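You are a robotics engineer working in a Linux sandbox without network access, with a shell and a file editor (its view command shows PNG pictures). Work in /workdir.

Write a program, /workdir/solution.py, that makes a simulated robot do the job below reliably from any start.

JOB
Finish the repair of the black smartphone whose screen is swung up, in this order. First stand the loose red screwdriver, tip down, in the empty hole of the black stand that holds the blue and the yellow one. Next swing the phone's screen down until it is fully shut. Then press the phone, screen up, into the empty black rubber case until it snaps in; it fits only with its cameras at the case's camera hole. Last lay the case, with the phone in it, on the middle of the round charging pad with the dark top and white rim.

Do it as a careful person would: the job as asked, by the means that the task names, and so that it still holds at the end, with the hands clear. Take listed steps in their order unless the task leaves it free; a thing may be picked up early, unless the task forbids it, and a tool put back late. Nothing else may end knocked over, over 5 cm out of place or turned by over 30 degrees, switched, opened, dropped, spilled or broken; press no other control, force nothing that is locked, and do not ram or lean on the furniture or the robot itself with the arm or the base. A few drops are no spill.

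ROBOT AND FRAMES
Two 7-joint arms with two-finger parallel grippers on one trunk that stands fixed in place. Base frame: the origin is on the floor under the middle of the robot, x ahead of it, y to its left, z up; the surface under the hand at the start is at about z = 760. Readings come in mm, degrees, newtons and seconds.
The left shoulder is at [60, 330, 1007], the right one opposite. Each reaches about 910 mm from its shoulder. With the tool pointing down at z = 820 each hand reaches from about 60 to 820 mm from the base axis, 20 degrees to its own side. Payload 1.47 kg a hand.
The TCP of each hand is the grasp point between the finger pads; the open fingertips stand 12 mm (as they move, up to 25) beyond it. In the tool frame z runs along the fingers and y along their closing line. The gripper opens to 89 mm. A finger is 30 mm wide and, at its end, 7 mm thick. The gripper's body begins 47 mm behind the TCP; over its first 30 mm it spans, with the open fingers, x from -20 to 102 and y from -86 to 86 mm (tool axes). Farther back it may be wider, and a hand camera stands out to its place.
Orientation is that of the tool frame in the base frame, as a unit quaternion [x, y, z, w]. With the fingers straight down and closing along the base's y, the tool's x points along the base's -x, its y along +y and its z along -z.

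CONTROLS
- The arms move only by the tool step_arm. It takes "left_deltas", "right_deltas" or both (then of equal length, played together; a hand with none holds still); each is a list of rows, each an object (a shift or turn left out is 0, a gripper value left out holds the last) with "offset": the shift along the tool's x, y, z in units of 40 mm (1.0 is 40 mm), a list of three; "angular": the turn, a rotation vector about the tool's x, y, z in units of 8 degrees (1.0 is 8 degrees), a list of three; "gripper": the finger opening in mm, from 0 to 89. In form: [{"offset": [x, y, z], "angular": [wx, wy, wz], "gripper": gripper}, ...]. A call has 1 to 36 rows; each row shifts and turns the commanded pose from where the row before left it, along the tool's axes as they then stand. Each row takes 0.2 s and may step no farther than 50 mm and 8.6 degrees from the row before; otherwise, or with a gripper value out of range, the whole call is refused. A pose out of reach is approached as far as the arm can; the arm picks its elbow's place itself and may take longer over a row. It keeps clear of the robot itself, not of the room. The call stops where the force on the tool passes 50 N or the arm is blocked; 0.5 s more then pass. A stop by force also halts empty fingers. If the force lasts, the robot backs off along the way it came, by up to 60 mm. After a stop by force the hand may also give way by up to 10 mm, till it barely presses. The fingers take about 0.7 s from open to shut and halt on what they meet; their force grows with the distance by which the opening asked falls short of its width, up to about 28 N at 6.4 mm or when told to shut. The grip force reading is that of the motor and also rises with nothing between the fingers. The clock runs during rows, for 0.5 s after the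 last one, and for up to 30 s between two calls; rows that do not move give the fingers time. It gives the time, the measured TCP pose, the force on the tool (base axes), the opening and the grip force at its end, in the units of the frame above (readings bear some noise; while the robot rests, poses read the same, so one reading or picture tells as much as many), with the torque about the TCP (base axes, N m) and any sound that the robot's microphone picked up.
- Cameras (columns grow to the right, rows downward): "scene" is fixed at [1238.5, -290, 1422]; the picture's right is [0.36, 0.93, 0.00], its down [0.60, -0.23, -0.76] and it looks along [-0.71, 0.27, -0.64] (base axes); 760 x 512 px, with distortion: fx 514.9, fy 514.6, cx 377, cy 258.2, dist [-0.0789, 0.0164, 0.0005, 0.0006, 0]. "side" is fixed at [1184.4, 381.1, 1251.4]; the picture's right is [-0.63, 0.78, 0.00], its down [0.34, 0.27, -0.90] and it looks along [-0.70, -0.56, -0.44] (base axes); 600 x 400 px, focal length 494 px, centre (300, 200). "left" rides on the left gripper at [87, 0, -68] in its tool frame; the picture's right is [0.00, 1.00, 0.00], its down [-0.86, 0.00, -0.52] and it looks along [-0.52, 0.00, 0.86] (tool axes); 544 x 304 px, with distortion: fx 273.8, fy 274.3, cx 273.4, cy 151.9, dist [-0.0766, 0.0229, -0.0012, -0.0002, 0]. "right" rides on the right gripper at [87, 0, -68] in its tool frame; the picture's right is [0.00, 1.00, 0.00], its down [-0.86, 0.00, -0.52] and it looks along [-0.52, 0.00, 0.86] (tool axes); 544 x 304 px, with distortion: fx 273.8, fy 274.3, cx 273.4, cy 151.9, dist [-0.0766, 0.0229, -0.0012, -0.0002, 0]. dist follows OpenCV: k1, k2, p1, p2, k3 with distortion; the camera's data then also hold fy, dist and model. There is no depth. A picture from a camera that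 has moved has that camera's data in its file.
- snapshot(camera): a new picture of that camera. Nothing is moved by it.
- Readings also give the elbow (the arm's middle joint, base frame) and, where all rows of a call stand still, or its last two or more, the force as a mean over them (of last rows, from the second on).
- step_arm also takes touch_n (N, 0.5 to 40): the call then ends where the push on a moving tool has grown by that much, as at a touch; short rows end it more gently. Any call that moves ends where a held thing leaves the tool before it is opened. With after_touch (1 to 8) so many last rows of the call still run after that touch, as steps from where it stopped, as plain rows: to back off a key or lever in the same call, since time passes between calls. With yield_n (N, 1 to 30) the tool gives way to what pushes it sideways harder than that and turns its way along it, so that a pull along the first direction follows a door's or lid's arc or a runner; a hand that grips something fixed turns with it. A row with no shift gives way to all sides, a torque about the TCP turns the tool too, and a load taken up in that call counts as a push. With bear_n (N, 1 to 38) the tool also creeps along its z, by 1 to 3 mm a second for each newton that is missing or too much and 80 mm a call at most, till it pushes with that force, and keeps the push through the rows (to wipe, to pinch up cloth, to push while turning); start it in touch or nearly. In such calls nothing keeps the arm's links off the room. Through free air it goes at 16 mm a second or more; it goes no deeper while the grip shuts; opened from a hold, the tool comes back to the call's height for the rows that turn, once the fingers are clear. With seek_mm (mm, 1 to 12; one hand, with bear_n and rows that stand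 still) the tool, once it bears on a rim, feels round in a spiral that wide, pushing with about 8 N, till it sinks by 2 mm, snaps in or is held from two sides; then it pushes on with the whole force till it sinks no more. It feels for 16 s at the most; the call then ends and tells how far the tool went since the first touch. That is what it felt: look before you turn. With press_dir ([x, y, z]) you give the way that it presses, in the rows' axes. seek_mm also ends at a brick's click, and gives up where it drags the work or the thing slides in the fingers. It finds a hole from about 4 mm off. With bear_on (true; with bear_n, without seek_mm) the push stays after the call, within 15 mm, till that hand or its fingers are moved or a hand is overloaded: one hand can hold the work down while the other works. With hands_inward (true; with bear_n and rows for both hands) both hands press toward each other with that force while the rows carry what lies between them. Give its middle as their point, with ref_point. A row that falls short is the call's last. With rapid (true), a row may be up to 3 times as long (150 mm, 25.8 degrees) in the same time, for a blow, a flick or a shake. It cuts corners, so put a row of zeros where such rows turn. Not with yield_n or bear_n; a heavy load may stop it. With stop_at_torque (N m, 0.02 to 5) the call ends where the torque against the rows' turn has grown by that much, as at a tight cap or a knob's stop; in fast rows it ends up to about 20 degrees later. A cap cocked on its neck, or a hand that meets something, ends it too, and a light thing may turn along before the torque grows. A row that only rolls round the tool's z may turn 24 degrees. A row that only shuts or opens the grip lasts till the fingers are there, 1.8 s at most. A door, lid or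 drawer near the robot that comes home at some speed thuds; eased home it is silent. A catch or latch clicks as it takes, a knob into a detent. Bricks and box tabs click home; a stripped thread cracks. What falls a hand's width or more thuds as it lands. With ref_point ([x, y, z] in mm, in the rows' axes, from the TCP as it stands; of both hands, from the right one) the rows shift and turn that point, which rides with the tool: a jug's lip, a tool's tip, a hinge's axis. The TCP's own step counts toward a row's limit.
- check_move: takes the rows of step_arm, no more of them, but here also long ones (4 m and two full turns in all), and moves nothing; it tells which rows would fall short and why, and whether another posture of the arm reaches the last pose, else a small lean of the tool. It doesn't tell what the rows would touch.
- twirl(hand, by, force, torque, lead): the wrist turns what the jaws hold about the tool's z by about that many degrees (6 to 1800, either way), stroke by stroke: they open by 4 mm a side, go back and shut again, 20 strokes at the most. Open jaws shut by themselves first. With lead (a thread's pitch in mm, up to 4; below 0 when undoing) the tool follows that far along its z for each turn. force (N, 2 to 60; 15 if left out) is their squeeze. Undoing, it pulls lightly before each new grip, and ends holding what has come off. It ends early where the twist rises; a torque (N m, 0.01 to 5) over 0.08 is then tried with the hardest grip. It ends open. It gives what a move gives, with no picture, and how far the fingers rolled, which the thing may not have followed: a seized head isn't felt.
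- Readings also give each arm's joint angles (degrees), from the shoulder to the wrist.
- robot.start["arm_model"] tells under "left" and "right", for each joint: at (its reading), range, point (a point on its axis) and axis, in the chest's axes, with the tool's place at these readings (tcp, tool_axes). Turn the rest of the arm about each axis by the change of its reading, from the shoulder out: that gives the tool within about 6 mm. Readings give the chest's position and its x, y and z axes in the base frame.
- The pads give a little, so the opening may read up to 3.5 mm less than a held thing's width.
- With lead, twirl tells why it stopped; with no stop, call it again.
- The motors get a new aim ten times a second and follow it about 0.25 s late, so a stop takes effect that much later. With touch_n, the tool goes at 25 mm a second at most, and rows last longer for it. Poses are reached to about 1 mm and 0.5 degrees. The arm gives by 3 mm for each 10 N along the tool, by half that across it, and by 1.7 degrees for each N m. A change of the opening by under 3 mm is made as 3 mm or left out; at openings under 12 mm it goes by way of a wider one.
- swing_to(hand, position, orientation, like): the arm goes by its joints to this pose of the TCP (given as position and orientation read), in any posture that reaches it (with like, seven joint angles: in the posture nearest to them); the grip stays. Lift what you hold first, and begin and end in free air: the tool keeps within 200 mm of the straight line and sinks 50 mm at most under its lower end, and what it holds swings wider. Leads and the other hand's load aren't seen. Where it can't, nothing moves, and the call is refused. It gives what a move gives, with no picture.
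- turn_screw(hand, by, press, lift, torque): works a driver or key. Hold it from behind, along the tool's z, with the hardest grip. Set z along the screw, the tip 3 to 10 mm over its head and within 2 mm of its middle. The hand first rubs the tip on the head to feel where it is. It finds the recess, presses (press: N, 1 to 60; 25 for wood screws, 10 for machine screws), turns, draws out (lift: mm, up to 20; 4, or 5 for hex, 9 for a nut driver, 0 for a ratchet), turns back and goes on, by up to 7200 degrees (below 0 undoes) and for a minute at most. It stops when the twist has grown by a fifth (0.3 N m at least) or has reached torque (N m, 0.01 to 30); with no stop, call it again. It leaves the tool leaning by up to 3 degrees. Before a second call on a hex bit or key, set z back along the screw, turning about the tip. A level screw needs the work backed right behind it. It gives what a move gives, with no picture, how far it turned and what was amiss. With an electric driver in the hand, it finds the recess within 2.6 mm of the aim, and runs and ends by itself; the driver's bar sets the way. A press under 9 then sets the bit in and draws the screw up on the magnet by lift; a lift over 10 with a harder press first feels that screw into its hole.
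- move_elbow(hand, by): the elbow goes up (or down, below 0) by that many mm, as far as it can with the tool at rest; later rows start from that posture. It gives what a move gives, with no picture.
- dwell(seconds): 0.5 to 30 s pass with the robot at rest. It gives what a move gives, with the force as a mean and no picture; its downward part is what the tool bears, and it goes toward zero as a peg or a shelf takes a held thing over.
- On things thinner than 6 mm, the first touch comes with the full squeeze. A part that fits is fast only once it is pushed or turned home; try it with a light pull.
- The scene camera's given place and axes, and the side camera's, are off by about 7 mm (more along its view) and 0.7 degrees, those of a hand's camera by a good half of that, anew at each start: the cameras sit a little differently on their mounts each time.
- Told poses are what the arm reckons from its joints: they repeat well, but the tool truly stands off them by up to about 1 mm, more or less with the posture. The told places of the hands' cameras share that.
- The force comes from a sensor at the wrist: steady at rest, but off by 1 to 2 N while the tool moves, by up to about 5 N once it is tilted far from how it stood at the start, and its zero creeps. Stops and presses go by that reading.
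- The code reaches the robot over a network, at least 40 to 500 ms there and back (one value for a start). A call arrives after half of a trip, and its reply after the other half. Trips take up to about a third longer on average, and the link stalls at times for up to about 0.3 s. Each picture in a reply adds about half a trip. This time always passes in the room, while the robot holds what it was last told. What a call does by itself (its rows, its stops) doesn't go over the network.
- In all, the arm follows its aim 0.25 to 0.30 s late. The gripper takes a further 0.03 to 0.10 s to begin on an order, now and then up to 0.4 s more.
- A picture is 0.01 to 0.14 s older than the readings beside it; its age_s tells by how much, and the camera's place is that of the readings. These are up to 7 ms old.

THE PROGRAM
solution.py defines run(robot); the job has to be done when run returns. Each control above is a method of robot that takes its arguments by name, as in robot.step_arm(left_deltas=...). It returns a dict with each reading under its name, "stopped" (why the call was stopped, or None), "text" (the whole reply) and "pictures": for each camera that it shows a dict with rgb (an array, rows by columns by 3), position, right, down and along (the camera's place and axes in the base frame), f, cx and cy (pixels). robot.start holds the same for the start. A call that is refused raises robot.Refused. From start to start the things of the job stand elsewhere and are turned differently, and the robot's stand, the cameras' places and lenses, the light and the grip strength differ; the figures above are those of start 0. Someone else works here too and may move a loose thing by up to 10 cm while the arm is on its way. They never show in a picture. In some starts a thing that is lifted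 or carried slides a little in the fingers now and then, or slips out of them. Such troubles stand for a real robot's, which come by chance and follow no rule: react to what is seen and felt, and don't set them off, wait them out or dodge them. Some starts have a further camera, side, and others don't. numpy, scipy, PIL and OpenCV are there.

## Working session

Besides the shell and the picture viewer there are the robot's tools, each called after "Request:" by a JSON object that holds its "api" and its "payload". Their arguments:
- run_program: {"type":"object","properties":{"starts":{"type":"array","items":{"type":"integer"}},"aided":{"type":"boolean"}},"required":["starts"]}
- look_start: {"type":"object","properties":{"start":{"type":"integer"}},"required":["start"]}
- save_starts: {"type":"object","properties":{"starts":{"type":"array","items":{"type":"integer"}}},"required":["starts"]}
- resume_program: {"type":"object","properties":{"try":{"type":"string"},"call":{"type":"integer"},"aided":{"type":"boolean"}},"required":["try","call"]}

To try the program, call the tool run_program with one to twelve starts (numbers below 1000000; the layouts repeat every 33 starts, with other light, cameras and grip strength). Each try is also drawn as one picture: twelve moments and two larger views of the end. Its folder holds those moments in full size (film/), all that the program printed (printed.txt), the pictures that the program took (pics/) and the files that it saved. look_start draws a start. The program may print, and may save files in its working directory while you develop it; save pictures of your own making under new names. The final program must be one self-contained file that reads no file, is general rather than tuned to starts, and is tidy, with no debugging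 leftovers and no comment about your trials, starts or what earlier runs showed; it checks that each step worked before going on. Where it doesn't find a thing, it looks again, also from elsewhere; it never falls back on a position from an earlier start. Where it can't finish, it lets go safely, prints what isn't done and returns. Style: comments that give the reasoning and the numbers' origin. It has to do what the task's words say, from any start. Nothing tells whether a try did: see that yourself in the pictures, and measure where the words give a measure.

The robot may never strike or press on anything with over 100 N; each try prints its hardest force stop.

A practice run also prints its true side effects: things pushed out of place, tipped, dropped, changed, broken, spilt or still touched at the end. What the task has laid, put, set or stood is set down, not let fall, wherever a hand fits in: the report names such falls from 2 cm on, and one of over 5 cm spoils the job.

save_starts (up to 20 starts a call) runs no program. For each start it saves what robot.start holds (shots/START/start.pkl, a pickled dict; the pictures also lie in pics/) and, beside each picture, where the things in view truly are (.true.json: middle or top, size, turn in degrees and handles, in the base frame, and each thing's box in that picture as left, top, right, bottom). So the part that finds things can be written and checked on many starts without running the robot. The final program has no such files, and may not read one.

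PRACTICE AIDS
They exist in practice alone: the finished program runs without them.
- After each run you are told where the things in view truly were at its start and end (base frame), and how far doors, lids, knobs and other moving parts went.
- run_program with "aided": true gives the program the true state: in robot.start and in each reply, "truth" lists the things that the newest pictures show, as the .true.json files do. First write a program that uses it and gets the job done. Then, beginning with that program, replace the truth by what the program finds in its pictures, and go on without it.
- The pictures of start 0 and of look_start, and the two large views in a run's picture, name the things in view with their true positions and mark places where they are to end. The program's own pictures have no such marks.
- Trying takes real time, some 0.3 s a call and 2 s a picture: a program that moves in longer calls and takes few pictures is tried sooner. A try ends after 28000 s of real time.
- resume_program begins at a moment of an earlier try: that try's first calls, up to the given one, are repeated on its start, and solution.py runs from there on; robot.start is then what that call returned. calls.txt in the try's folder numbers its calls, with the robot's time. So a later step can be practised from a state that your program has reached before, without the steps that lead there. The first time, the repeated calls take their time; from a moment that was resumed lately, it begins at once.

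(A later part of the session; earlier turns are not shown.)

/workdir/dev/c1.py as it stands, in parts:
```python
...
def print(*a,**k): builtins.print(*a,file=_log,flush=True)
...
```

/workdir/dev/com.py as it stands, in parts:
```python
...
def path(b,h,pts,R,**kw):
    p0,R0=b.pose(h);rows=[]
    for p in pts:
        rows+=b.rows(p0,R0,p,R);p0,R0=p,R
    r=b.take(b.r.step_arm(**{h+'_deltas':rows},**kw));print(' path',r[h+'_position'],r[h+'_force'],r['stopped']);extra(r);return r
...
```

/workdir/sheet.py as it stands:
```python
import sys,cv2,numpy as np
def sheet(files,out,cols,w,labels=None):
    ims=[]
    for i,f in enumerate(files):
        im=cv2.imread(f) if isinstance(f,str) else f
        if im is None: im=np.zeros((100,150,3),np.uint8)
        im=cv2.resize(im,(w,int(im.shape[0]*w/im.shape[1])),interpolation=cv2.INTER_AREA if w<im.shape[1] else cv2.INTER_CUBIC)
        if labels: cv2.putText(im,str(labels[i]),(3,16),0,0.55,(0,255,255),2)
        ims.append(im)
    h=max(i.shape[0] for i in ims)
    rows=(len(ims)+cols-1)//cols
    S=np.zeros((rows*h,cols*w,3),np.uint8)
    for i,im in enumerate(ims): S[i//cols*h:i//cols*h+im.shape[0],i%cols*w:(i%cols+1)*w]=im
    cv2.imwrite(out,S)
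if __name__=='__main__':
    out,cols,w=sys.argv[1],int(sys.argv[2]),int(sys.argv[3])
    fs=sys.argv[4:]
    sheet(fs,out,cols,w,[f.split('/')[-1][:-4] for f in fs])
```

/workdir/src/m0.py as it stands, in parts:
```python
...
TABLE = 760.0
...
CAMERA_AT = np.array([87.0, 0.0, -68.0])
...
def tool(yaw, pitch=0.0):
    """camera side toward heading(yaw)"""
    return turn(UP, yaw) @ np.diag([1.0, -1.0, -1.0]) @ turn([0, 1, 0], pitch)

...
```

Request:
{"api": "run_program", "payload": {"starts": [0,6,10,15,17,13,21,23], "aided": true}}

```text
start 0: the program ran to its end; ended at 78 s after 63 calls; force stops 0; side effects: none; picture: runs/015_start0/film.png
truly, at the start (base frame, mm): red precision screwdriver middle [643.0, 205.0, 766.0], turned -135.0 degrees; front driver stand hole top [475.0, -178.0, 764.0], turned -135.0 degrees; phone screen middle [600.0, 52.0, 804.0], turned to 95.0 degrees (shut 0.0, open 115.0); black phone case middle [418.0, -40.0, 765.0], turned -94.0 degrees; charging pad top [676.0, -218.0, 770.0], turned 144.0 degrees; blue precision screwdriver middle [498.0, -198.0, 819.0], turned -135.0 degrees; yellow precision screwdriver middle [518.0, -218.0, 819.0], turned -135.0 degrees; black driver stand middle [495.0, -198.0, 781.0], turned -135.0 degrees; black speaker module middle [560.0, -87.0, 772.0], turned 163.0 degrees; grey loudspeaker middle [579.0, -155.0, 763.0], turned -135.0 degrees; red phone battery middle [557.0, -84.0, 768.0], turned -139.0 degrees; opened phone middle [564.0, -92.0, 767.0], turned -139.0 degrees; flat screen pouch middle [564.0, -91.0, 762.0], turned -134.0 degrees; clear zip bag middle [598.0, -166.0, 765.0], its own corners [[550.0, -114.0, 775.0], [528.0, -184.0, 767.0],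 [647.0, -219.0, 761.0], [668.0, -148.0, 762.0]], 100% lying open; wireless charging pad cord middle [632.0, -247.0, 782.0]; black sub board middle [614.0, -133.0, 762.0], turned -135.0 degrees
truly, at the end (base frame, mm): red precision screwdriver middle [643.0, 205.0, 766.0], turned -135.0 degrees; front driver stand hole top [475.0, -178.0, 764.0], turned -135.0 degrees; phone screen middle [600.0, 52.0, 804.0], turned to 95.0 degrees (shut 0.0, open 115.0); black phone case middle [418.0, -40.0, 765.0], turned -94.0 degrees; charging pad top [676.0, -218.0, 770.0], turned 144.0 degrees; wireless charging pad cord middle [632.0, -247.0, 782.0]; yellow precision screwdriver middle [518.0, -218.0, 819.0], turned -135.0 degrees; wireless charging pad middle [675.0, -218.0, 765.0], turned 144.0 degrees; clear zip bag middle [598.0, -166.0, 765.0], its own corners [[550.0, -114.0, 775.0], [528.0, -184.0, 767.0], [647.0, -219.0, 761.0], [668.0, -148.0, 762.0]], 100% lying open; grey earpiece flex middle [632.0, -150.0, 762.0], turned -135.0 degrees; blue precision screwdriver middle [498.0, -198.0, 819.0], turned -135.0 degrees; small chip card middle [651.0, -137.0, 762.0], turned -136.0 degrees; black sub board middle [614.0, -133.0, 762.0], turned -135.0 degrees; grey loudspeaker middle [579.0, -155.0, 763.0], turned -135.0 degrees; black test plug middle [671.0, -117.0, 766.0], turned 170.0 degrees; black charging port board middle [629.0, -115.0, 762.0], turned -135.0 degrees
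truly, parts that move: phone screen turns from 0 (shut) to 115 (open) degrees: 95 at the start, 95 to 95 on the way, 95 at the end; battery connector turns from 0 (shut) to 45 (open) degrees: 0 at the start, 0 to 0 on the way, 0 at the end; screen connector turns from 0 (shut) to 45 (open) degrees: 0 at the start, 0 to 0 on the way, 0 at the end; right mouse button slides from 0 (shut) to 1 (open) mm: -0 at the start, -0 to -0 on the way, -0 at the end; case side button slides from 0 (shut) to 1 (open) mm: -0 at the start, -0 to -0 on the way, -0 at the end; alcohol pump dish slides from 0 (shut) to 6 (open) mm: -0 at the start, -0 to -0 on the way, -0 at the end

start 6: the program ran to its end; ended at 91 s after 59 calls; force stops 0; side effects: none; picture: runs/015_start6/film.png
truly, at the start (base frame, mm): red precision screwdriver middle [643.0, 205.0, 766.0], turned -135.0 degrees; front driver stand hole top [475.0, -178.0, 764.0], turned -135.0 degrees; phone screen middle [600.0, 52.0, 804.0], turned to 95.0 degrees (shut 0.0, open 115.0); black phone case middle [414.0, 7.0, 765.0], turned -132.0 degrees; charging pad top [753.0, -414.0, 770.0], turned 126.0 degrees; yellow precision screwdriver middle [518.0, -218.0, 819.0], turned -135.0 degrees; blue precision screwdriver middle [498.0, -198.0, 819.0], turned -135.0 degrees; black driver stand middle [495.0, -198.0, 781.0], turned -135.0 degrees; grey loudspeaker middle [579.0, -155.0, 763.0], turned -135.0 degrees; clear zip bag middle [600.0, -163.0, 765.0], its own corners [[552.0, -109.0, 774.0], [529.0, -179.0, 768.0], [647.0, -217.0, 761.0], [670.0, -147.0, 762.0]], 100% lying open; black sub board middle [614.0, -133.0, 762.0], turned -135.0 degrees; black speaker module middle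 [560.0, -87.0, 772.0], turned 163.0 degrees; opened phone middle [564.0, -92.0, 767.0], turned -139.0 degrees; grey earpiece flex middle [632.0, -150.0, 762.0], turned -135.0 degrees; red phone battery middle [557.0, -84.0, 768.0], turned -139.0 degrees; flat screen pouch middle [564.0, -91.0, 762.0], turned -134.0 degrees
truly, at the end (base frame, mm): red precision screwdriver middle [643.0, 205.0, 766.0], turned -135.0 degrees; front driver stand hole top [475.0, -178.0, 764.0], turned -135.0 degrees; phone screen middle [600.0, 52.0, 804.0], turned to 95.0 degrees (shut 0.0, open 115.0); black phone case middle [414.0, 7.0, 765.0], turned -132.0 degrees; charging pad top [753.0, -414.0, 770.0], turned 126.0 degrees; wireless charging pad plug middle [672.0, -346.0, 772.0], turned -135.0 degrees; wireless charging pad cord middle [683.0, -323.0, 776.0]; wireless charging pad middle [753.0, -413.0, 766.0], turned 126.0 degrees; yellow precision screwdriver middle [518.0, -218.0, 819.0], turned -135.0 degrees; alcohol pump dish middle [863.0, -148.0, 838.0], slid to -0.0 (shut 0.0, open 6.0); clear zip bag middle [600.0, -163.0, 765.0], its own corners [[552.0, -109.0, 774.0], [529.0, -179.0, 768.0], [647.0, -217.0, 761.0], [670.0, -147.0, 762.0]], 100% lying open; grey earpiece flex middle [632.0, -150.0, 762.0], turned -135.0 degrees; alcohol pump pot middle [863.0, -148.0, 794.0], turned -135.0 degrees; small chip card middle [651.0, -137.0, 762.0], turned -135.0 degrees; blue precision screwdriver middle [498.0, -198.0, 819.0], turned -135.0 degrees; black test plug middle [671.0, -117.0, 766.0], turned 170.0 degrees
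truly, parts that move: phone screen turns from 0 (shut) to 115 (open) degrees: 95 at the start, 95 to 95 on the way, 95 at the end; case side button slides from 0 (shut) to 1 (open) mm: -0 at the start, -0 to -0 on the way, -0 at the end; screen connector turns from 0 (shut) to 45 (open) degrees: 0 at the start, 0 to 0 on the way, 0 at the end; battery connector turns from 0 (shut) to 45 (open) degrees: 0 at the start, 0 to 0 on the way, 0 at the end; right mouse button slides from 0 (shut) to 1 (open) mm: -0 at the start, -0 to -0 on the way, -0 at the end; alcohol pump dish slides from 0 (shut) to 6 (open) mm: -0 at the start, -0 to -0 on the way, -0 at the end

start 10: the program ran to its end; ended at 70 s after 63 calls; force stops 0; side effects: none; picture: runs/015_start10/film.png
truly, at the start (base frame, mm): red precision screwdriver middle [608.0, 241.0, 766.0], turned -135.0 degrees; front driver stand hole top [440.0, -143.0, 764.0], turned -135.0 degrees; phone screen middle [565.0, 88.0, 804.0], turned to 95.0 degrees (shut 0.0, open 115.0); black phone case middle [392.0, -32.0, 765.0], turned -128.0 degrees; charging pad top [597.0, -219.0, 770.0], turned 115.0 degrees; blue precision screwdriver middle [463.0, -163.0, 819.0], turned -135.0 degrees; yellow precision screwdriver middle [483.0, -182.0, 819.0], turned -135.0 degrees; black phone battery middle [535.0, 122.0, 763.0], turned -143.0 degrees; black smartphone middle [542.0, 118.0, 763.0], turned -143.0 degrees; battery connector middle [543.0, 94.0, 764.0], turned to 0.0 degrees (shut 0.0, open 45.0); screen connector middle [560.0, 108.0, 764.0], turned to 0.0 degrees (shut 0.0, open 45.0); black driver stand middle [460.0, -163.0, 781.0], turned -135.0 degrees; case side button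 middle [440.0, -34.0, 765.0], slid to -0.0 (shut 0.0, open 1.0); black speaker module middle [525.0, -51.0, 772.0], turned 163.0 degrees; red phone battery middle [521.0, -49.0, 768.0], turned -139.0 degrees; opened phone middle [528.0, -56.0, 767.0], turned -139.0 degrees
truly, at the end (base frame, mm): red precision screwdriver middle [608.0, 241.0, 766.0], turned -135.0 degrees; front driver stand hole top [440.0, -143.0, 764.0], turned -135.0 degrees; phone screen middle [565.0, 88.0, 804.0], turned to 95.0 degrees (shut 0.0, open 115.0); black phone case middle [392.0, -32.0, 765.0], turned -128.0 degrees; charging pad top [597.0, -219.0, 770.0], turned 115.0 degrees; yellow precision screwdriver middle [483.0, -182.0, 819.0], turned -135.0 degrees; wireless charging pad cord middle [594.0, -215.0, 791.0]; blue precision screwdriver middle [463.0, -163.0, 819.0], turned -135.0 degrees; wireless charging pad middle [597.0, -219.0, 765.0], turned 115.0 degrees; clear zip bag middle [554.0, -138.0, 765.0], its own corners [[506.0, -85.0, 774.0], [485.0, -154.0, 764.0], [603.0, -191.0, 761.0], [624.0, -121.0, 762.0]], 100% lying open; grey loudspeaker middle [544.0, -120.0, 763.0], turned -135.0 degrees; black driver stand middle [460.0, -163.0, 781.0], turned -135.0 degrees; grey earpiece flex middle [596.0, -115.0, 762.0], turned -135.0 degrees; black sub board middle [579.0, -98.0, 762.0], turned -135.0 degrees; small chip card middle [616.0, -102.0, 762.0], turned -135.0 degrees; wireless charging pad plug middle [636.0, -311.0, 772.0], turned -135.0 degrees
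truly, parts that move: phone screen turns from 0 (shut) to 115 (open) degrees: 95 at the start, 95 to 95 on the way, 95 at the end; battery connector turns from 0 (shut) to 45 (open) degrees: 0 at the start, 0 to 0 on the way, 0 at the end; screen connector turns from 0 (shut) to 45 (open) degrees: 0 at the start, 0 to 0 on the way, 0 at the end; case side button slides from 0 (shut) to 1 (open) mm: -0 at the start, -0 to -0 on the way, -0 at the end; right mouse button slides from 0 (shut) to 1 (open) mm: -0 at the start, -0 to -0 on the way, -0 at the end

start 15: the program ran to its end; ended at 81 s after 61 calls; force stops 0; side effects: none; picture: runs/015_start15/film.png
truly, at the start (base frame, mm): red precision screwdriver middle [310.0, 350.0, 766.0], turned -90.0 degrees; front driver stand hole top [462.0, -40.0, 764.0], turned -90.0 degrees; phone screen middle [388.0, 211.0, 804.0], turned to 95.0 degrees (shut 0.0, open 115.0); black phone case middle [298.0, 9.0, 765.0], turned -72.0 degrees; charging pad top [632.0, 70.0, 770.0], turned 174.0 degrees; blue precision screwdriver middle [492.0, -38.0, 819.0], turned -90.0 degrees; yellow precision screwdriver middle [520.0, -38.0, 819.0], turned -90.0 degrees; black driver stand middle [490.0, -40.0, 781.0], turned -90.0 degrees; black speaker module middle [458.0, 85.0, 772.0], turned -152.0 degrees; red phone battery middle [453.0, 84.0, 768.0], turned -94.0 degrees; opened phone middle [464.0, 83.0, 767.0], turned -94.0 degrees; grey loudspeaker middle [520.0, 50.0, 763.0], turned -90.0 degrees; black card tray middle [482.0, 413.0, 772.0], turned -19.0 degrees; flat screen pouch middle [464.0, 84.0, 762.0], turned -89.0 degrees; clear zip bag middle [540.0, 57.0, 765.0], its own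 corners [[469.0, 61.0, 775.0], [502.0, -4.0, 767.0], [612.0, 52.0, 761.0], [578.0, 118.0, 763.0]], 100% lying open; white paper slip middle [461.0, 420.0, 760.0], its own corners [[424.0, 491.0, 760.0], [413.0, 356.0, 760.0], [497.0, 349.0, 760.0], [508.0, 485.0, 760.0]], 100% lying open
truly, at the end (base frame, mm): red precision screwdriver middle [310.0, 350.0, 766.0], turned -90.0 degrees; front driver stand hole top [462.0, -40.0, 764.0], turned -90.0 degrees; phone screen middle [388.0, 211.0, 804.0], turned to 95.0 degrees (shut 0.0, open 115.0); black phone case middle [298.0, 9.0, 765.0], turned -72.0 degrees; charging pad top [632.0, 70.0, 770.0], turned 174.0 degrees; wireless charging pad cord middle [626.0, 31.0, 785.0]; yellow precision screwdriver middle [520.0, -38.0, 819.0], turned -90.0 degrees; wireless charging pad middle [632.0, 70.0, 765.0], turned 174.0 degrees; blue precision screwdriver middle [492.0, -38.0, 819.0], turned -90.0 degrees; clear zip bag middle [540.0, 57.0, 765.0], its own corners [[469.0, 61.0, 775.0], [502.0, -4.0, 767.0], [612.0, 52.0, 761.0], [578.0, 118.0, 763.0]], 100% lying open; grey earpiece flex middle [553.0, 90.0, 762.0], turned -90.0 degrees; small chip card middle [558.0, 113.0, 762.0], turned -90.0 degrees; grey loudspeaker middle [520.0, 50.0, 763.0], turned -90.0 degrees; black sub board middle [529.0, 90.0, 762.0], turned -90.0 degrees; black test plug middle [557.0, 142.0, 766.0], turned -145.0 degrees; black charging port board middle [526.0, 114.0, 762.0], turned -90.0 degrees
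truly, parts that move: phone screen turns from 0 (shut) to 115 (open) degrees: 95 at the start, 95 to 95 on the way, 95 at the end; battery connector turns from 0 (shut) to 45 (open) degrees: 0 at the start, 0 to 0 on the way, 0 at the end; screen connector turns from 0 (shut) to 45 (open) degrees: 0 at the start, 0 to 0 on the way, 0 at the end; right mouse button slides from 0 (shut) to 1 (open) mm: -0 at the start, -0 to -0 on the way, -0 at the end; left mouse button slides from 0 (shut) to 1 (open) mm: -0 at the start, -0 to -0 on the way, -0 at the end; microscope head slides from 0 (shut) to 50 (open) mm: -0 at the start, -0 to -0 on the way, -0 at the end; red tweezers arm turns from 0 (shut) to 3 (open) degrees: 2.6 at the start, 2.6 to 2.6 on the way, 2.6 at the end; case side button slides from 0 (shut) to 1 (open) mm: -0 at the start, -0 to -0 on the way, -0 at the end

start 17: the program ran to its end; ended at 84 s after 61 calls; force stops 0; side effects: none; picture: runs/015_start17/film.png
truly, at the start (base frame, mm): red precision screwdriver middle [260.0, 600.0, 766.0], turned -90.0 degrees; front driver stand hole top [412.0, 210.0, 764.0], turned -90.0 degrees; phone screen middle [338.0, 461.0, 804.0], turned to 95.0 degrees (shut 0.0, open 115.0); black phone case middle [274.0, 241.0, 765.0], turned -109.0 degrees; charging pad top [582.0, 321.0, 770.0], turned 177.0 degrees; square processor chip middle [25.0, 830.0, 763.0], turned -82.0 degrees; tiny power chip middle [0.0, 818.0, 763.0], turned -36.0 degrees; black memory chip middle [4.0, 852.0, 763.0], turned -59.0 degrees; blue precision screwdriver middle [442.0, 212.0, 819.0], turned -90.0 degrees; yellow oil bottle cap middle [168.0, 935.0, 828.0], turned -90.0 degrees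; yellow precision screwdriver middle [470.0, 212.0, 819.0], turned -90.0 degrees; blue repaired board middle [10.0, 900.0, 764.0], turned -78.0 degrees; salmon soldering mat middle [-52.0, 875.0, 761.0], turned -90.0 degrees; left mouse button middle [271.0, 801.0, 781.0], slid to -0.0 (shut 0.0, open 1.0); black computer mouse middle [274.0, 773.0, 777.0], turned -112.0 degrees; small shield plate middle [174.0, 899.0, 760.0], turned -90.0 degrees
truly, at the end (base frame, mm): red precision screwdriver middle [260.0, 600.0, 766.0], turned -90.0 degrees; front driver stand hole top [412.0, 210.0, 764.0], turned -90.0 degrees; phone screen middle [338.0, 461.0, 804.0], turned to 95.0 degrees (shut 0.0, open 115.0); black phone case middle [274.0, 241.0, 765.0], turned -109.0 degrees; charging pad top [582.0, 321.0, 770.0], turned 177.0 degrees; wireless charging pad cord middle [574.0, 279.0, 783.0]; yellow precision screwdriver middle [470.0, 212.0, 819.0], turned -90.0 degrees; blue precision screwdriver middle [442.0, 212.0, 819.0], turned -90.0 degrees; wireless charging pad middle [582.0, 321.0, 765.0], turned 177.0 degrees; clear zip bag middle [490.0, 306.0, 765.0], its own corners [[419.0, 312.0, 774.0], [458.0, 257.0, 779.0], [561.0, 300.0, 761.0], [529.0, 366.0, 762.0]], 100% lying open; grey earpiece flex middle [503.0, 340.0, 762.0], turned -90.0 degrees; grey loudspeaker middle [470.0, 300.0, 763.0], turned -90.0 degrees; black sub board middle [479.0, 340.0, 762.0], turned -90.0 degrees; small chip card middle [508.0, 363.0, 762.0], turned -90.0 degrees; black test plug middle [507.0, 392.0, 766.0], turned -145.0 degrees; black charging port board middle [476.0, 364.0, 762.0], turned -90.0 degrees
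truly, parts that move: phone screen turns from 0 (shut) to 115 (open) degrees: 95 at the start, 95 to 95 on the way, 95 at the end; left mouse button slides from 0 (shut) to 1 (open) mm: -0 at the start, -0 to -0 on the way, -0 at the end; case side button slides from 0 (shut) to 1 (open) mm: -0 at the start, -0 to -0 on the way, -0 at the end; right mouse button slides from 0 (shut) to 1 (open) mm: -0 at the start, -0 to -0 on the way, -0 at the end; screen connector turns from 0 (shut) to 45 (open) degrees: 0 at the start, 0 to 0 on the way, 0 at the end; battery connector turns from 0 (shut) to 45 (open) degrees: 0 at the start, 0 to 0 on the way, 0 at the end; alcohol pump dish slides from 0 (shut) to 6 (open) mm: -0 at the start, -0 to -0 on the way, -0 at the end; fifth organiser lid turns from 0 (shut) to 120 (open) degrees: -0 at the start, -0 to -0 on the way, -0 at the end

start 13: the program ran to its end; ended at 91 s after 63 calls; force stops 0; side effects: none; picture: runs/015_start13/film.png
truly, at the start (base frame, mm): red precision screwdriver middle [608.0, 241.0, 766.0], turned -135.0 degrees; front driver stand hole top [440.0, -143.0, 764.0], turned -135.0 degrees; phone screen middle [565.0, 88.0, 804.0], turned to 95.0 degrees (shut 0.0, open 115.0); black phone case middle [368.0, -30.0, 765.0], turned -49.0 degrees; charging pad top [638.0, -185.0, 770.0], turned 40.0 degrees; blue precision screwdriver middle [463.0, -163.0, 819.0], turned -135.0 degrees; yellow precision screwdriver middle [483.0, -182.0, 819.0], turned -135.0 degrees; black driver stand middle [460.0, -163.0, 781.0], turned -135.0 degrees; grey loudspeaker middle [544.0, -120.0, 763.0], turned -135.0 degrees; black speaker module middle [525.0, -51.0, 772.0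], turned 163.0 degrees; clear zip bag middle [566.0, -125.0, 766.0], its own corners [[523.0, -68.0, 773.0], [495.0, -136.0, 770.0], [610.0, -182.0, 761.0], [636.0, -113.0, 761.0]], 100% lying open; red phone battery middle [521.0, -49.0, 768.0], turned -139.0 degrees; opened phone middle [528.0, -56.0, 767.0], turned -139.0 degrees; flat screen pouch middle [529.0, -56.0, 762.0], turned -134.0 degrees; black sub board middle [579.0, -98.0, 762.0], turned -135.0 degrees; grey earpiece flex middle [596.0, -115.0, 762.0], turned -135.0 degrees
truly, at the end (base frame, mm): red precision screwdriver middle [608.0, 241.0, 766.0], turned -135.0 degrees; front driver stand hole top [440.0, -143.0, 764.0], turned -135.0 degrees; phone screen middle [565.0, 88.0, 804.0], turned to 95.0 degrees (shut 0.0, open 115.0); black phone case middle [368.0, -30.0, 765.0], turned -49.0 degrees; charging pad top [638.0, -185.0, 770.0], turned 40.0 degrees; yellow precision screwdriver middle [483.0, -182.0, 819.0], turned -135.0 degrees; wireless charging pad cord middle [650.0, -219.0, 783.0]; wireless charging pad middle [638.0, -185.0, 765.0], turned 40.0 degrees; clear zip bag middle [566.0, -125.0, 766.0], its own corners [[523.0, -68.0, 773.0], [495.0, -136.0, 770.0], [610.0, -182.0, 761.0], [636.0, -113.0, 761.0]], 100% lying open; blue precision screwdriver middle [463.0, -163.0, 819.0], turned -135.0 degrees; grey earpiece flex middle [596.0, -115.0, 762.0], turned -135.0 degrees; small chip card middle [616.0, -102.0, 762.0], turned -135.0 degrees; black sub board middle [579.0, -98.0, 762.0], turned -135.0 degrees; grey loudspeaker middle [544.0, -120.0, 763.0], turned -135.0 degrees; black test plug middle [636.0, -81.0, 766.0], turned 170.0 degrees; black charging port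 board middle [594.0, -79.0, 762.0], turned -135.0 degrees
truly, parts that move: phone screen turns from 0 (shut) to 115 (open) degrees: 95 at the start, 95 to 95 on the way, 95 at the end; case side button slides from 0 (shut) to 1 (open) mm: -0 at the start, -0 to -0 on the way, -0 at the end; screen connector turns from 0 (shut) to 45 (open) degrees: 0 at the start, 0 to 0 on the way, 0 at the end; battery connector turns from 0 (shut) to 45 (open) degrees: 0 at the start, 0 to 0 on the way, 0 at the end; right mouse button slides from 0 (shut) to 1 (open) mm: -0 at the start, -0 to -0 on the way, -0 at the end; alcohol pump dish slides from 0 (shut) to 6 (open) mm: -0 at the start, -0 to -0 on the way, -0 at the end

start 21: the program ran to its end; ended at 66 s after 63 calls; force stops 0; side effects: none; picture: runs/015_start21/film.png
truly, at the start (base frame, mm): red precision screwdriver middle [573.0, 205.0, 766.0], turned -135.0 degrees; front driver stand hole top [404.0, -178.0, 764.0], turned -135.0 degrees; phone screen middle [530.0, 52.0, 804.0], turned to 95.0 degrees (shut 0.0, open 115.0); black phone case middle [314.0, -41.0, 765.0], turned 56.0 degrees; charging pad top [603.0, -219.0, 770.0], turned 35.0 degrees; yellow precision screwdriver middle [447.0, -218.0, 819.0], turned -135.0 degrees; blue precision screwdriver middle [428.0, -198.0, 819.0], turned -135.0 degrees; clear zip bag middle [530.0, -162.0, 766.0], its own corners [[484.0, -108.0, 775.0], [461.0, -178.0, 769.0], [575.0, -217.0, 760.0], [601.0, -147.0, 762.0]], 100% lying open; grey loudspeaker middle [509.0, -155.0, 763.0], turned -135.0 degrees; black driver stand middle [424.0, -198.0, 781.0], turned -135.0 degrees; black speaker module middle [490.0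, -87.0, 772.0], turned 163.0 degrees; black sub board middle [544.0, -133.0, 762.0], turned -135.0 degrees; opened phone middle [493.0, -92.0, 767.0], turned -139.0 degrees; grey earpiece flex middle [561.0, -150.0, 762.0], turned -135.0 degrees; red phone battery middle [486.0, -84.0, 768.0], turned -139.0 degrees; flat screen pouch middle [494.0, -91.0, 762.0], turned -134.0 degrees
truly, at the end (base frame, mm): red precision screwdriver middle [573.0, 205.0, 766.0], turned -135.0 degrees; front driver stand hole top [404.0, -178.0, 764.0], turned -135.0 degrees; phone screen middle [530.0, 52.0, 804.0], turned to 95.0 degrees (shut 0.0, open 115.0); black phone case middle [314.0, -41.0, 765.0], turned 56.0 degrees; charging pad top [603.0, -219.0, 770.0], turned 35.0 degrees; yellow precision screwdriver middle [447.0, -218.0, 819.0], turned -135.0 degrees; wireless charging pad cord middle [617.0, -255.0, 782.0]; clear zip bag middle [530.0, -162.0, 766.0], its own corners [[484.0, -108.0, 775.0], [461.0, -178.0, 769.0], [575.0, -217.0, 760.0], [601.0, -147.0, 762.0]], 100% lying open; wireless charging pad middle [603.0, -219.0, 765.0], turned 35.0 degrees; grey earpiece flex middle [561.0, -150.0, 762.0], turned -135.0 degrees; blue precision screwdriver middle [428.0, -198.0, 819.0], turned -135.0 degrees; small chip card middle [581.0, -137.0, 762.0], turned -135.0 degrees; black sub board middle [544.0, -133.0, 762.0], turned -135.0 degrees; grey loudspeaker middle [509.0, -155.0, 763.0], turned -135.0 degrees; black test plug middle [600.0, -117.0, 766.0], turned 170.0 degrees; black charging port board middle [558.0, -115.0, 762.0], turned -135.0 degrees
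truly, parts that move: phone screen turns from 0 (shut) to 115 (open) degrees: 95 at the start, 95 to 95 on the way, 95 at the end; screen connector turns from 0 (shut) to 45 (open) degrees: 0 at the start, 0 to 0 on the way, 0 at the end; battery connector turns from 0 (shut) to 45 (open) degrees: 0 at the start, 0 to 0 on the way, 0 at the end; right mouse button slides from 0 (shut) to 1 (open) mm: -0 at the start, -0 to -0 on the way, -0 at the end; case side button slides from 0 (shut) to 1 (open) mm: -0 at the start, -0 to -0 on the way, -0 at the end; alcohol pump dish slides from 0 (shut) to 6 (open) mm: -0 at the start, -0 to -0 on the way, -0 at the end

start 23: the program ran to its end; ended at 75 s after 63 calls; force stops 0; side effects: none; picture: runs/015_start23/film.png
truly, at the start (base frame, mm): red precision screwdriver middle [608.0, 241.0, 766.0], turned -135.0 degrees; front driver stand hole top [440.0, -143.0, 764.0], turned -135.0 degrees; phone screen middle [565.0, 88.0, 804.0], turned to 95.0 degrees (shut 0.0, open 115.0); black phone case middle [380.0, -6.0, 765.0], turned 136.0 degrees; charging pad top [611.0, -207.0, 770.0], turned 134.0 degrees; yellow precision screwdriver middle [483.0, -183.0, 819.0], turned -135.0 degrees; blue precision screwdriver middle [463.0, -163.0, 819.0], turned -135.0 degrees; wireless charging pad cord middle [590.0, -215.0, 790.0]; clear zip bag middle [530.0, -160.0, 776.0], its own corners [[491.0, -110.0, 779.0], [485.0, -174.0, 772.0], [582.0, -192.0, 760.0], [571.0, -160.0, 805.0]], 65% lying open; wireless charging pad middle [611.0, -207.0, 765.0], turned 134.0 degrees; black driver stand middle [460.0, -163.0, 781.0], turned -135.0 degrees; black phone battery middle [535.0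, 122.0, 763.0], turned -143.0 degrees; grey loudspeaker middle [544.0, -120.0, 763.0], turned -136.0 degrees; black smartphone middle [542.0, 118.0, 763.0], turned -143.0 degrees; grey earpiece flex middle [596.0, -115.0, 762.0], turned -135.0 degrees; wireless charging pad plug middle [636.0, -311.0, 772.0], turned -135.0 degrees
truly, at the end (base frame, mm): red precision screwdriver middle [608.0, 241.0, 766.0], turned -135.0 degrees; front driver stand hole top [440.0, -143.0, 764.0], turned -135.0 degrees; phone screen middle [565.0, 88.0, 804.0], turned to 95.0 degrees (shut 0.0, open 115.0); black phone case middle [380.0, -6.0, 765.0], turned 136.0 degrees; charging pad top [611.0, -207.0, 770.0], turned 134.0 degrees; yellow precision screwdriver middle [483.0, -183.0, 819.0], turned -135.0 degrees; wireless charging pad cord middle [590.0, -215.0, 790.0]; blue precision screwdriver middle [463.0, -163.0, 819.0], turned -135.0 degrees; clear zip bag middle [530.0, -160.0, 776.0], its own corners [[491.0, -110.0, 779.0], [485.0, -174.0, 772.0], [582.0, -192.0, 760.0], [571.0, -160.0, 805.0]], 65% lying open; wireless charging pad middle [611.0, -207.0, 765.0], turned 134.0 degrees; grey loudspeaker middle [544.0, -120.0, 763.0], turned -136.0 degrees; grey earpiece flex middle [596.0, -115.0, 762.0], turned -135.0 degrees; black sub board middle [579.0, -98.0, 762.0], turned -135.0 degrees; small chip card middle [616.0, -102.0, 762.0], turned -135.0 degrees; black driver stand middle [460.0, -163.0, 781.0], turned -135.0 degrees; black charging port board middle [594.0, -79.0, 762.0], turned -135.0 degrees
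truly, parts that move: phone screen turns from 0 (shut) to 115 (open) degrees: 95 at the start, 95 to 95 on the way, 95 at the end; screen connector turns from 0 (shut) to 45 (open) degrees: 0 at the start, 0 to 0 on the way, 0 at the end; battery connector turns from 0 (shut) to 45 (open) degrees: 0 at the start, 0 to 0 on the way, 0 at the end; right mouse button slides from 0 (shut) to 1 (open) mm: -0 at the start, -0 to -0 on the way, -0 at the end; case side button slides from 0 (shut) to 1 (open) mm: -0 at the start, -0 to -0 on the way, -0 at the end
```

```bash
cd /workdir; grep -h "  no" runs/015_*/log.txt | cut -c1-170; for s in 0 15; do grep -v survey runs/015_start$s/log.txt | cut -c1-14,45-125; done
python3 - <<'E'
import glob,sys
sys.path.insert(0,'.')
from sheet import sheet
fs=[];lb=[]
for s in (6,15,17,13,21,23):
    f=sorted(glob.glob(f'runs/015_start{s}/pics/*.png'))[-4:]
    fs+=f[:3:2]; lb+=[s,s]
sheet(fs,'v/a.png',4,440,lb)
E
```

```text
  no right pad 25 right hand would fall short: row 2 (row 2: the arm is stretched; short by 26.0 mm and 34.0 degrees; no clear posture reaches the last pose from here; it
  no right pad -60 right hand would fall short: row 3, 4 (row 3: the arm is stretched; short by 12.0 mm and 22.0 degrees; no clear posture reaches the last pose from here
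t16 left None  22 [ 31. -42. -35. 125. -23.  92.   3.] [ -67.1  442.  1251.9] None
t31 right Noned -24 [ 21. -38. -29. 125. -18.  90.  -3.] [ -68.  -405.1 1265. ] None
t34 left drive pred -25 [ 46.  22. -38. 107.  20.  42. -13.] [ 185.   247.  1264.2] None
t36 left phonepred 12 [ 58.  16. -35. 113.  14.  39. -10.] [ 149.9  240.9 1276. ] None
t40 left phonepred -78 [ 74.  34. -55.  95.  14.  64.  82.] [ 154.   159.7 1232.1] None
t42 left case red -82 [ 97.  18. -54. 112.   6.  57.  86.] [  87.   204.  1276.2] None
t48 left case red 87 [ 76.  13. -26. 110.   6.  58. -89.] [ 109.9  227.9 1281.9] None
t51 left standpred 96 [  49.   54.  -14.   47.   31.   86. -104.] [ 244.  138. 1140.] None
t57 left standd -77 [ 77.  60. -53.  49.  30.  84.  81.] [ 160.9   76.  1124.2] None
t62 left None  32 [ 126.   35. -158.  126.   13.   87.  -36.] [   2.2  216.  1276. ] None
t67 right pad red 151 [ 21.  27. -17.  90.   8.  64. 127.] [ 231.9 -280.  1244.9] None
t70 right pad  37 [ 8. 41. -1. 65.  1. 73. 42.] [ 290.9 -297.1 1191.9] None
t74 right pad red -43 [  4.  42.  14.  66. -10.  73. -38.] [ 292.1 -300.  1191.2] None
t78 right pad  -127 [ -11.   30.   31.   89.  -16.   66. -122.] [ 245.9 -338.9 1239.2] None
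t21 left None  38 [-24. -32.   1. 126.   1.  86. -24.] [ -38.   284.1 1284. ] None
t38 right Noned -30 [ -7. -33. -11. 126.  -6.  86. -16.] [ -56.  -326.1 1281. ] None
t40 left drive pred 1 [-16. -61.  12. 172.  14.  54. -10.] [-160.9  257.  1192.8] None
t43 left phonepred 9 [  1. -43.  22. 163.  22.  44. -16.] [-103.1  313.8 1256.2] None
t47 left phonepred -71 [-28. -46.  54. 151.  24.  61.  72.] [ -89.   203.  1230.8] None
t50 left case red -72 [-22. -35.  72. 135.  27.  59.  68.] [ -63.   226.1 1256.9] None
t56 left case red 102 [ 17. -13.  42. 135.  10.  55. -92.] [  22.   304.  1301.1] None
t58 left standpred 99 [   7.   26.   30.   96.    8.   64. -100.] [ 225.   282.9 1250.1] None
t65 left stand -82 [ 48.  22.  -2.  97. -16.  63. 104.] [ 166.1  214.9 1260.1] None
t68 left pad eed -145 [ 31.  28. -12.  88.   6.  65. 127.] [ 221.1  246.  1242.9] None
t72 left pad ed -38 [20. 42.  3. 64. -2. 74. 44.] [ 280.1  246.9 1188.8] None
t76 left pad eed 41 [ 16.  43.  19.  64. -13.  74. -36.] [ 282.8  247.9 1187. ] None
t80 left pad eed 126 [  -1.   31.   36.   88.  -20.   67. -120.] [ 249.1  301.  1235. ] None
```

View /workdir/v/a.png

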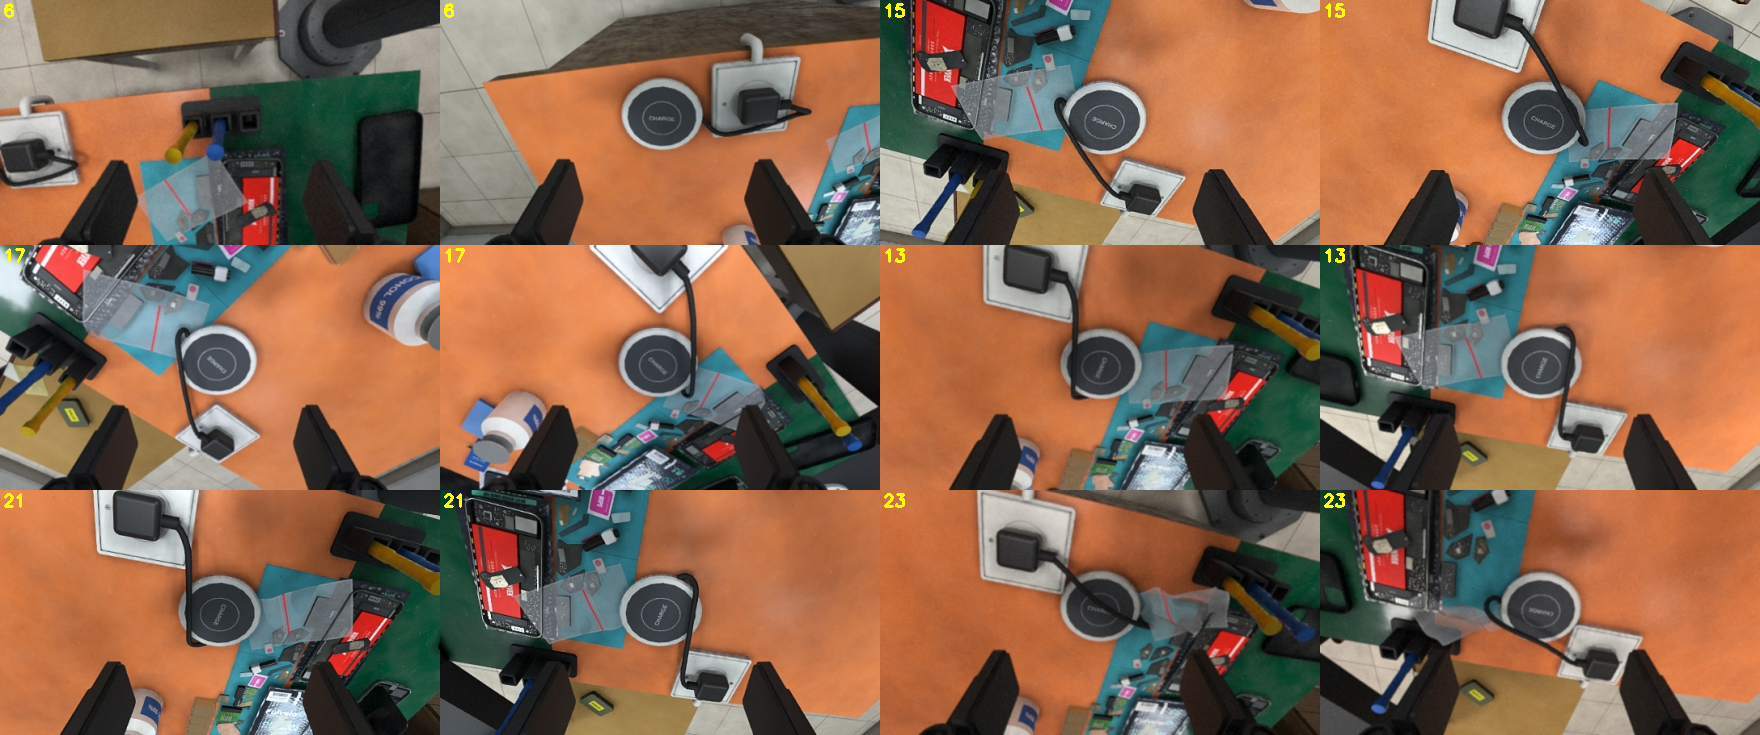

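```bash
cd /workdir; cat > src/v0.py <<'E'
from scipy.optimize import least_squares
from scipy import ndimage

def fingertip(opening):
    return float(np.interp(opening, [0, 12, 30, 50, 72, 80, 89], [23.8, 24.8, 24.5, 22.4, 17.6, 15.2, 11.6]))

class View:
    def __init__(self, picture, mount, tool_pose=None, opening=0.0):
        self.rgb = np.asarray(picture["rgb"], np.float32)
        self.told_place = np.array(picture["position"], float)
        self.told_axes = np.array([picture["right"], picture["down"], picture["along"]], float).T
        self.focal = np.array([picture["f"], picture.get("fy", picture["f"])])
        self.centre = np.array([picture["cx"], picture["cy"]])
        self.dist = picture.get("dist", [0] * 5)
        self.mount, self.tool_pose = mount, tool_pose
        self.clear = np.ones(self.rgb.shape[:2], np.uint8)
        if tool_pose is not None:
            for side in (-1, 1):
                self.hide([(x, side * (opening / 2 + y), fingertip(opening) + z) for x in (-17, 17)
                           for y, z in ((-2, 2), (9, 2), (-2, -45), (13, -18), (26, -45))])
    def hide(self, corners):
        p, R = self.tool_pose
        outline = self.pixels(p + np.array(corners, float) @ R.T)[0]
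        cv2.fillConvexPoly(self.clear, cv2.convexHull(outline.round().astype(np.int32)), 0)
    @property
    def place(self):
        return self.told_place + self.told_axes @ self.mount[:3]
    @property
    def axes(self):
        return self.told_axes @ Rotation.from_rotvec(self.mount[3:], degrees=True).as_matrix()
    def pixels(self, points):
        local = (np.asarray(points) - self.place) @ self.axes
        depth = np.maximum(local[..., 2], 1.0)
        x, y = np.clip(local[..., 0] / depth, -1.4, 1.4), np.clip(local[..., 1] / depth, -1.4, 1.4)
        k1, k2, p1, p2, k3 = self.dist
        r2 = x * x + y * y
        radial = 1 + r2 * (k1 + r2 * (k2 + r2 * k3))
        bent = np.stack([x * radial + 2 * p1 * x * y + p2 * (r2 + 2 * x * x),
                         y * radial + 2 * p2 * x * y + p1 * (r2 + 2 * y * y)], -1)
        return bent * self.focal + self.centre, depth
    def sample(self, pixels, image=None):
        pixels = np.asarray(pixels, np.float32)
        seen = cv2.remap(self.clear[:-1, :-1], pixels, None, cv2.INTER_NEAREST) > 0
        return cv2.remap(self.rgb if image is None else image, pixels, None, cv2.INTER_LINEAR, borderMode=cv2.BORDER_REPLICATE), seen
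    def colours(self, points, image=None):
        return self.sample(self.pixels(points)[0], image)

def grid(centre, half, step, z):
    x, y = (np.arange(-h, h + step / 2, step) + c for c, h in zip(centre, np.broadcast_to(half, 2)))
    return np.stack(np.meshgrid(x, y, [z], indexing="ij"), -1)[:, :, 0]

def calibrate(views):
    mount = views[0].mount
    plane = grid(np.mean([v.place for v in views], axis=0), 450, 1.3, TABLE + 4)
    flats = []
    for view in views:
        colour, seen = view.colours(plane)
        grey = np.log(colour.sum(2) + 40)
        grey -= cv2.GaussianBlur(grey, None, 5)
        seen &= np.linalg.norm(plane - view.place, axis=2) < 600
        flats.append((np.clip(128 + 150 * grey, 0, 255).astype(np.uint8), cv2.erode(seen.astype(np.uint8), np.ones((17, 17)))))
    pairs = []
    for (a, (flat_a, seen_a)), (b, (flat_b, seen_b)) in itertools.combinations(zip(views, flats), 2):
        here = cv2.goodFeaturesToTrack(flat_a, 250, 0.05, 8, mask=seen_a & seen_b, blockSize=7)
        if here is None or np.linalg.norm(a.place - b.place) < 40:
            continue
        there = cv2.calcOpticalFlowPyrLK(flat_a, flat_b, here, None, winSize=(15, 15), maxLevel=2)[0]
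        back = cv2.calcOpticalFlowPyrLK(flat_b, flat_a, there, None, winSize=(15, 15), maxLevel=2)[0]
        good = (np.linalg.norm(back - here, axis=2)[:, 0] < 0.3) & (np.linalg.norm(there - here, axis=2)[:, 0] < 15)
        rays = [(plane[0, 0] + 1.3 * np.c_[spots[good, 0, ::-1], np.zeros(good.sum())] - v.place) @ v.axes
                for v, spots in ((a, here), (b, there))]
        pairs.append((a, b, *rays))
    def misses(guess):
        mount[:] = guess
        gaps = [guess / [4, 4, 4, 0.4, 0.4, 0.4] * 0.5]
        for a, b, ray_a, ray_b in pairs:
            across = np.cross(ray_a @ a.axes.T, ray_b @ b.axes.T)
            gaps.append(across @ (b.place - a.place) / np.linalg.norm(across, axis=1))
        return np.concatenate(gaps)
    for scale in (2.0, 0.4):
        fit = least_squares(misses, mount.copy(), loss="cauchy", f_scale=scale, x_scale=[4, 4, 4, 0.4, 0.4, 0.4])
        mount[:] = fit.x
    return fit, pairs
E
cat > dev/ld.py <<'E'
import glob,json,sys,os
sys.path.insert(0,'/workdir')
from sheet import sheet
np.set_printoptions(precision=2, suppress=True, linewidth=160)
def pic(f):
    d=json.load(open(f[:-4]+'.json')); d['rgb']=cv2.imread(f)[...,::-1]; return d
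def load(run):
    D=json.load(open(run+'/data.json')); M={'left':np.zeros(6),'right':np.zeros(6)}
    fs=[f for f in sorted(glob.glob(run+'/pics/*.png')) if not os.path.basename(f).startswith('000')]
    V=[]
    for h in M:
        d=pic(f'{run}/pics/000_{h}.png'); R=tool(180); v=View(d,M[h],(np.array(d['position'])-R@CAMERA_AT,R),89); v.tag='survey'; v.hand=h; V.append(v)
    for f,(tag,h,p,R,w) in zip(fs,D['tags']):
        v=View(pic(f),M[h],(np.array(p),np.array(R)),w); v.tag=tag; v.hand=h; V.append(v)
    return V,M,D['truth']
RUNS=sorted(glob.glob('/workdir/runs/015_*'))
def tp(T,n): t=T[n]; return np.array(t.get('centre',t.get('top')),float)
E
cat > dev/t1.py <<'E'
import time
for run in RUNS:
    V,M,T=load(run)
    for h in M:
        out=[]
        for sel in (lambda v:v.tag=='survey', lambda v:True):
            vs=[v for v in V if v.hand==h and sel(v)]; t=time.time(); M[h][:]=0
            fit,pairs=calibrate(vs)
            Z=[]
            for a,b,ra,rb in pairs:
                da,db=ra@a.axes.T,rb@b.axes.T; n=np.cross(da,db); s=(np.cross(b.place-a.place,db)*n).sum(1)/(n*n).sum(1); Z+=list((a.place+da*s[:,None])[:,2])
            Z=np.array(Z); Z=Z[abs(Z-765)<15]
            print(run[-7:],h[0],len(vs),M[h],len(fit.fun),'med %.2f'%np.median(abs(fit.fun)),'z',np.percentile(Z,[15,50]).round(1),'%.1fs'%(time.time()-t))
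E
cat src/m0.py src/v0.py dev/ld.py dev/t1.py > /tmp/t.py; python3 /tmp/t.py
```

```text
_start0 l 5 [ 0.76  1.91 -1.99  0.08  0.79 -0.3 ] 346 med 0.23 z [765.3 768.8] 0.4s
_start0 l 12 [ 0.44  2.06 -1.58  0.16  0.84 -0.34] 1665 med 0.33 z [764.1 767.2] 1.3s
_start0 r 5 [ 0.06 -0.94  1.5  -0.46  0.12 -0.65] 462 med 0.31 z [758.6 764. ] 0.4s
_start0 r 9 [-0.22 -1.03  0.98 -0.48  0.15 -0.65] 1331 med 0.36 z [759.1 765.2] 0.8s
start10 l 5 [ 6.49 -1.56  0.15  0.06 -0.21 -0.17] 549 med 0.24 z [764.5 767.8] 0.4s
start10 l 12 [ 5.5  -2.85  0.75 -0.08 -0.07 -0.27] 1858 med 0.36 z [763.4 766.6] 1.4s
start10 r 5 [ 3.48 -1.41  2.63 -0.19 -0.6   0.06] 403 med 0.27 z [764.4 769.8] 0.4s
start10 r 9 [ 2.84 -1.31  3.29 -0.1  -0.51 -0.03] 973 med 0.39 z [762.  767.8] 0.8s
start13 l 5 [ 4.27 -1.67  1.61 -0.34  0.03  0.01] 490 med 0.29 z [764.4 767.3] 0.3s
start13 l 12 [ 3.9  -1.69  1.18 -0.39  0.05  0.06] 1669 med 0.34 z [765.7 768.6] 1.2s
start13 r 5 [-0.26 -2.42 -1.08 -0.26  0.17 -0.03] 438 med 0.21 z [761.7 767.3] 0.4s
start13 r 9 [-0.73 -1.71 -0.88 -0.19  0.21  0.02] 1162 med 0.30 z [762.1 768.4] 0.8s
start15 l 5 [-2.12 -1.1   8.16 -0.19 -0.07  0.22] 1196 med 0.23 z [761.4 765.8] 0.4s
start15 l 16 [-2.1  -0.9   8.11 -0.17 -0.07  0.19] 3419 med 0.30 z [762.1 765.7] 1.9s
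start15 r 5 [ 5.31 -1.67 -3.8  -0.26 -0.39  0.08] 365 med 0.25 z [760.3 767.6] 0.3s
start15 r 5 [ 5.31 -1.67 -3.8  -0.26 -0.39  0.08] 365 med 0.25 z [760.3 767.6] 0.4s
start17 l 5 [ 2.36  2.83 -7.07  0.02  0.61 -0.03] 226 med 0.24 z [764.7 769.6] 0.4s
start17 l 16 [ 1.92  2.12 -6.95 -0.04  0.66 -0.04] 1912 med 0.31 z [764.1 770.6] 2.0s
start17 r 5 [ 5.56 -0.51 -1.26  0.01 -0.05 -0.07] 29 med 0.16 z [758.2 759.8] 0.3s
start17 r 5 [ 5.56 -0.51 -1.26  0.01 -0.05 -0.07] 29 med 0.16 z [758.2 759.8] 0.3s
start21 l 5 [-0.58 -1.69 -2.38 -0.38 -0.22  0.01] 665 med 0.20 z [763.9 767.5] 0.3s
start21 l 12 [-0.82 -1.3  -2.33 -0.33 -0.19  0.03] 2048 med 0.25 z [764.6 767.6] 1.2s
start21 r 5 [ 1.31 -1.72  3.19  0.3   0.18 -0.08] 624 med 0.16 z [761.6 767.6] 0.3s
start21 r 9 [ 0.89 -1.85  3.28  0.26  0.23 -0.05] 1475 med 0.24 z [761.7 768. ] 0.8s
start23 l 5 [-1.04 -0.92 -0.24  0.38  0.41 -0.49] 599 med 0.16 z [763.4 766.8] 0.3s
start23 l 12 [-1.11 -0.3  -0.34  0.48  0.42 -0.5 ] 2220 med 0.25 z [763.5 767.2] 1.2s
start23 r 5 [ 1.1   2.35 -1.56  0.29  0.11  0.06] 482 med 0.19 z [760.  766.1] 0.3s
start23 r 9 [ 1.19  2.55 -2.03  0.28  0.1   0.08] 1267 med 0.26 z [760.4 766.4] 0.8s
_start6 l 5 [0.84 3.23 1.26 0.46 0.13 0.01] 425 med 0.27 z [762.1 765.2] 0.4s
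_start6 l 12 [ 0.53  3.57  1.32  0.46  0.17 -0.03] 1880 med 0.30 z [763.8 766.1] 1.3s
_start6 r 5 [-1.77  3.06 -0.56  0.01  0.26 -0.04] 445 med 0.20 z [760.2 765.2] 0.4s
_start6 r 7 [-1.71  3.3  -0.95  0.02  0.26 -0.06] 534 med 0.23 z [760.9 766.3] 0.5s
```

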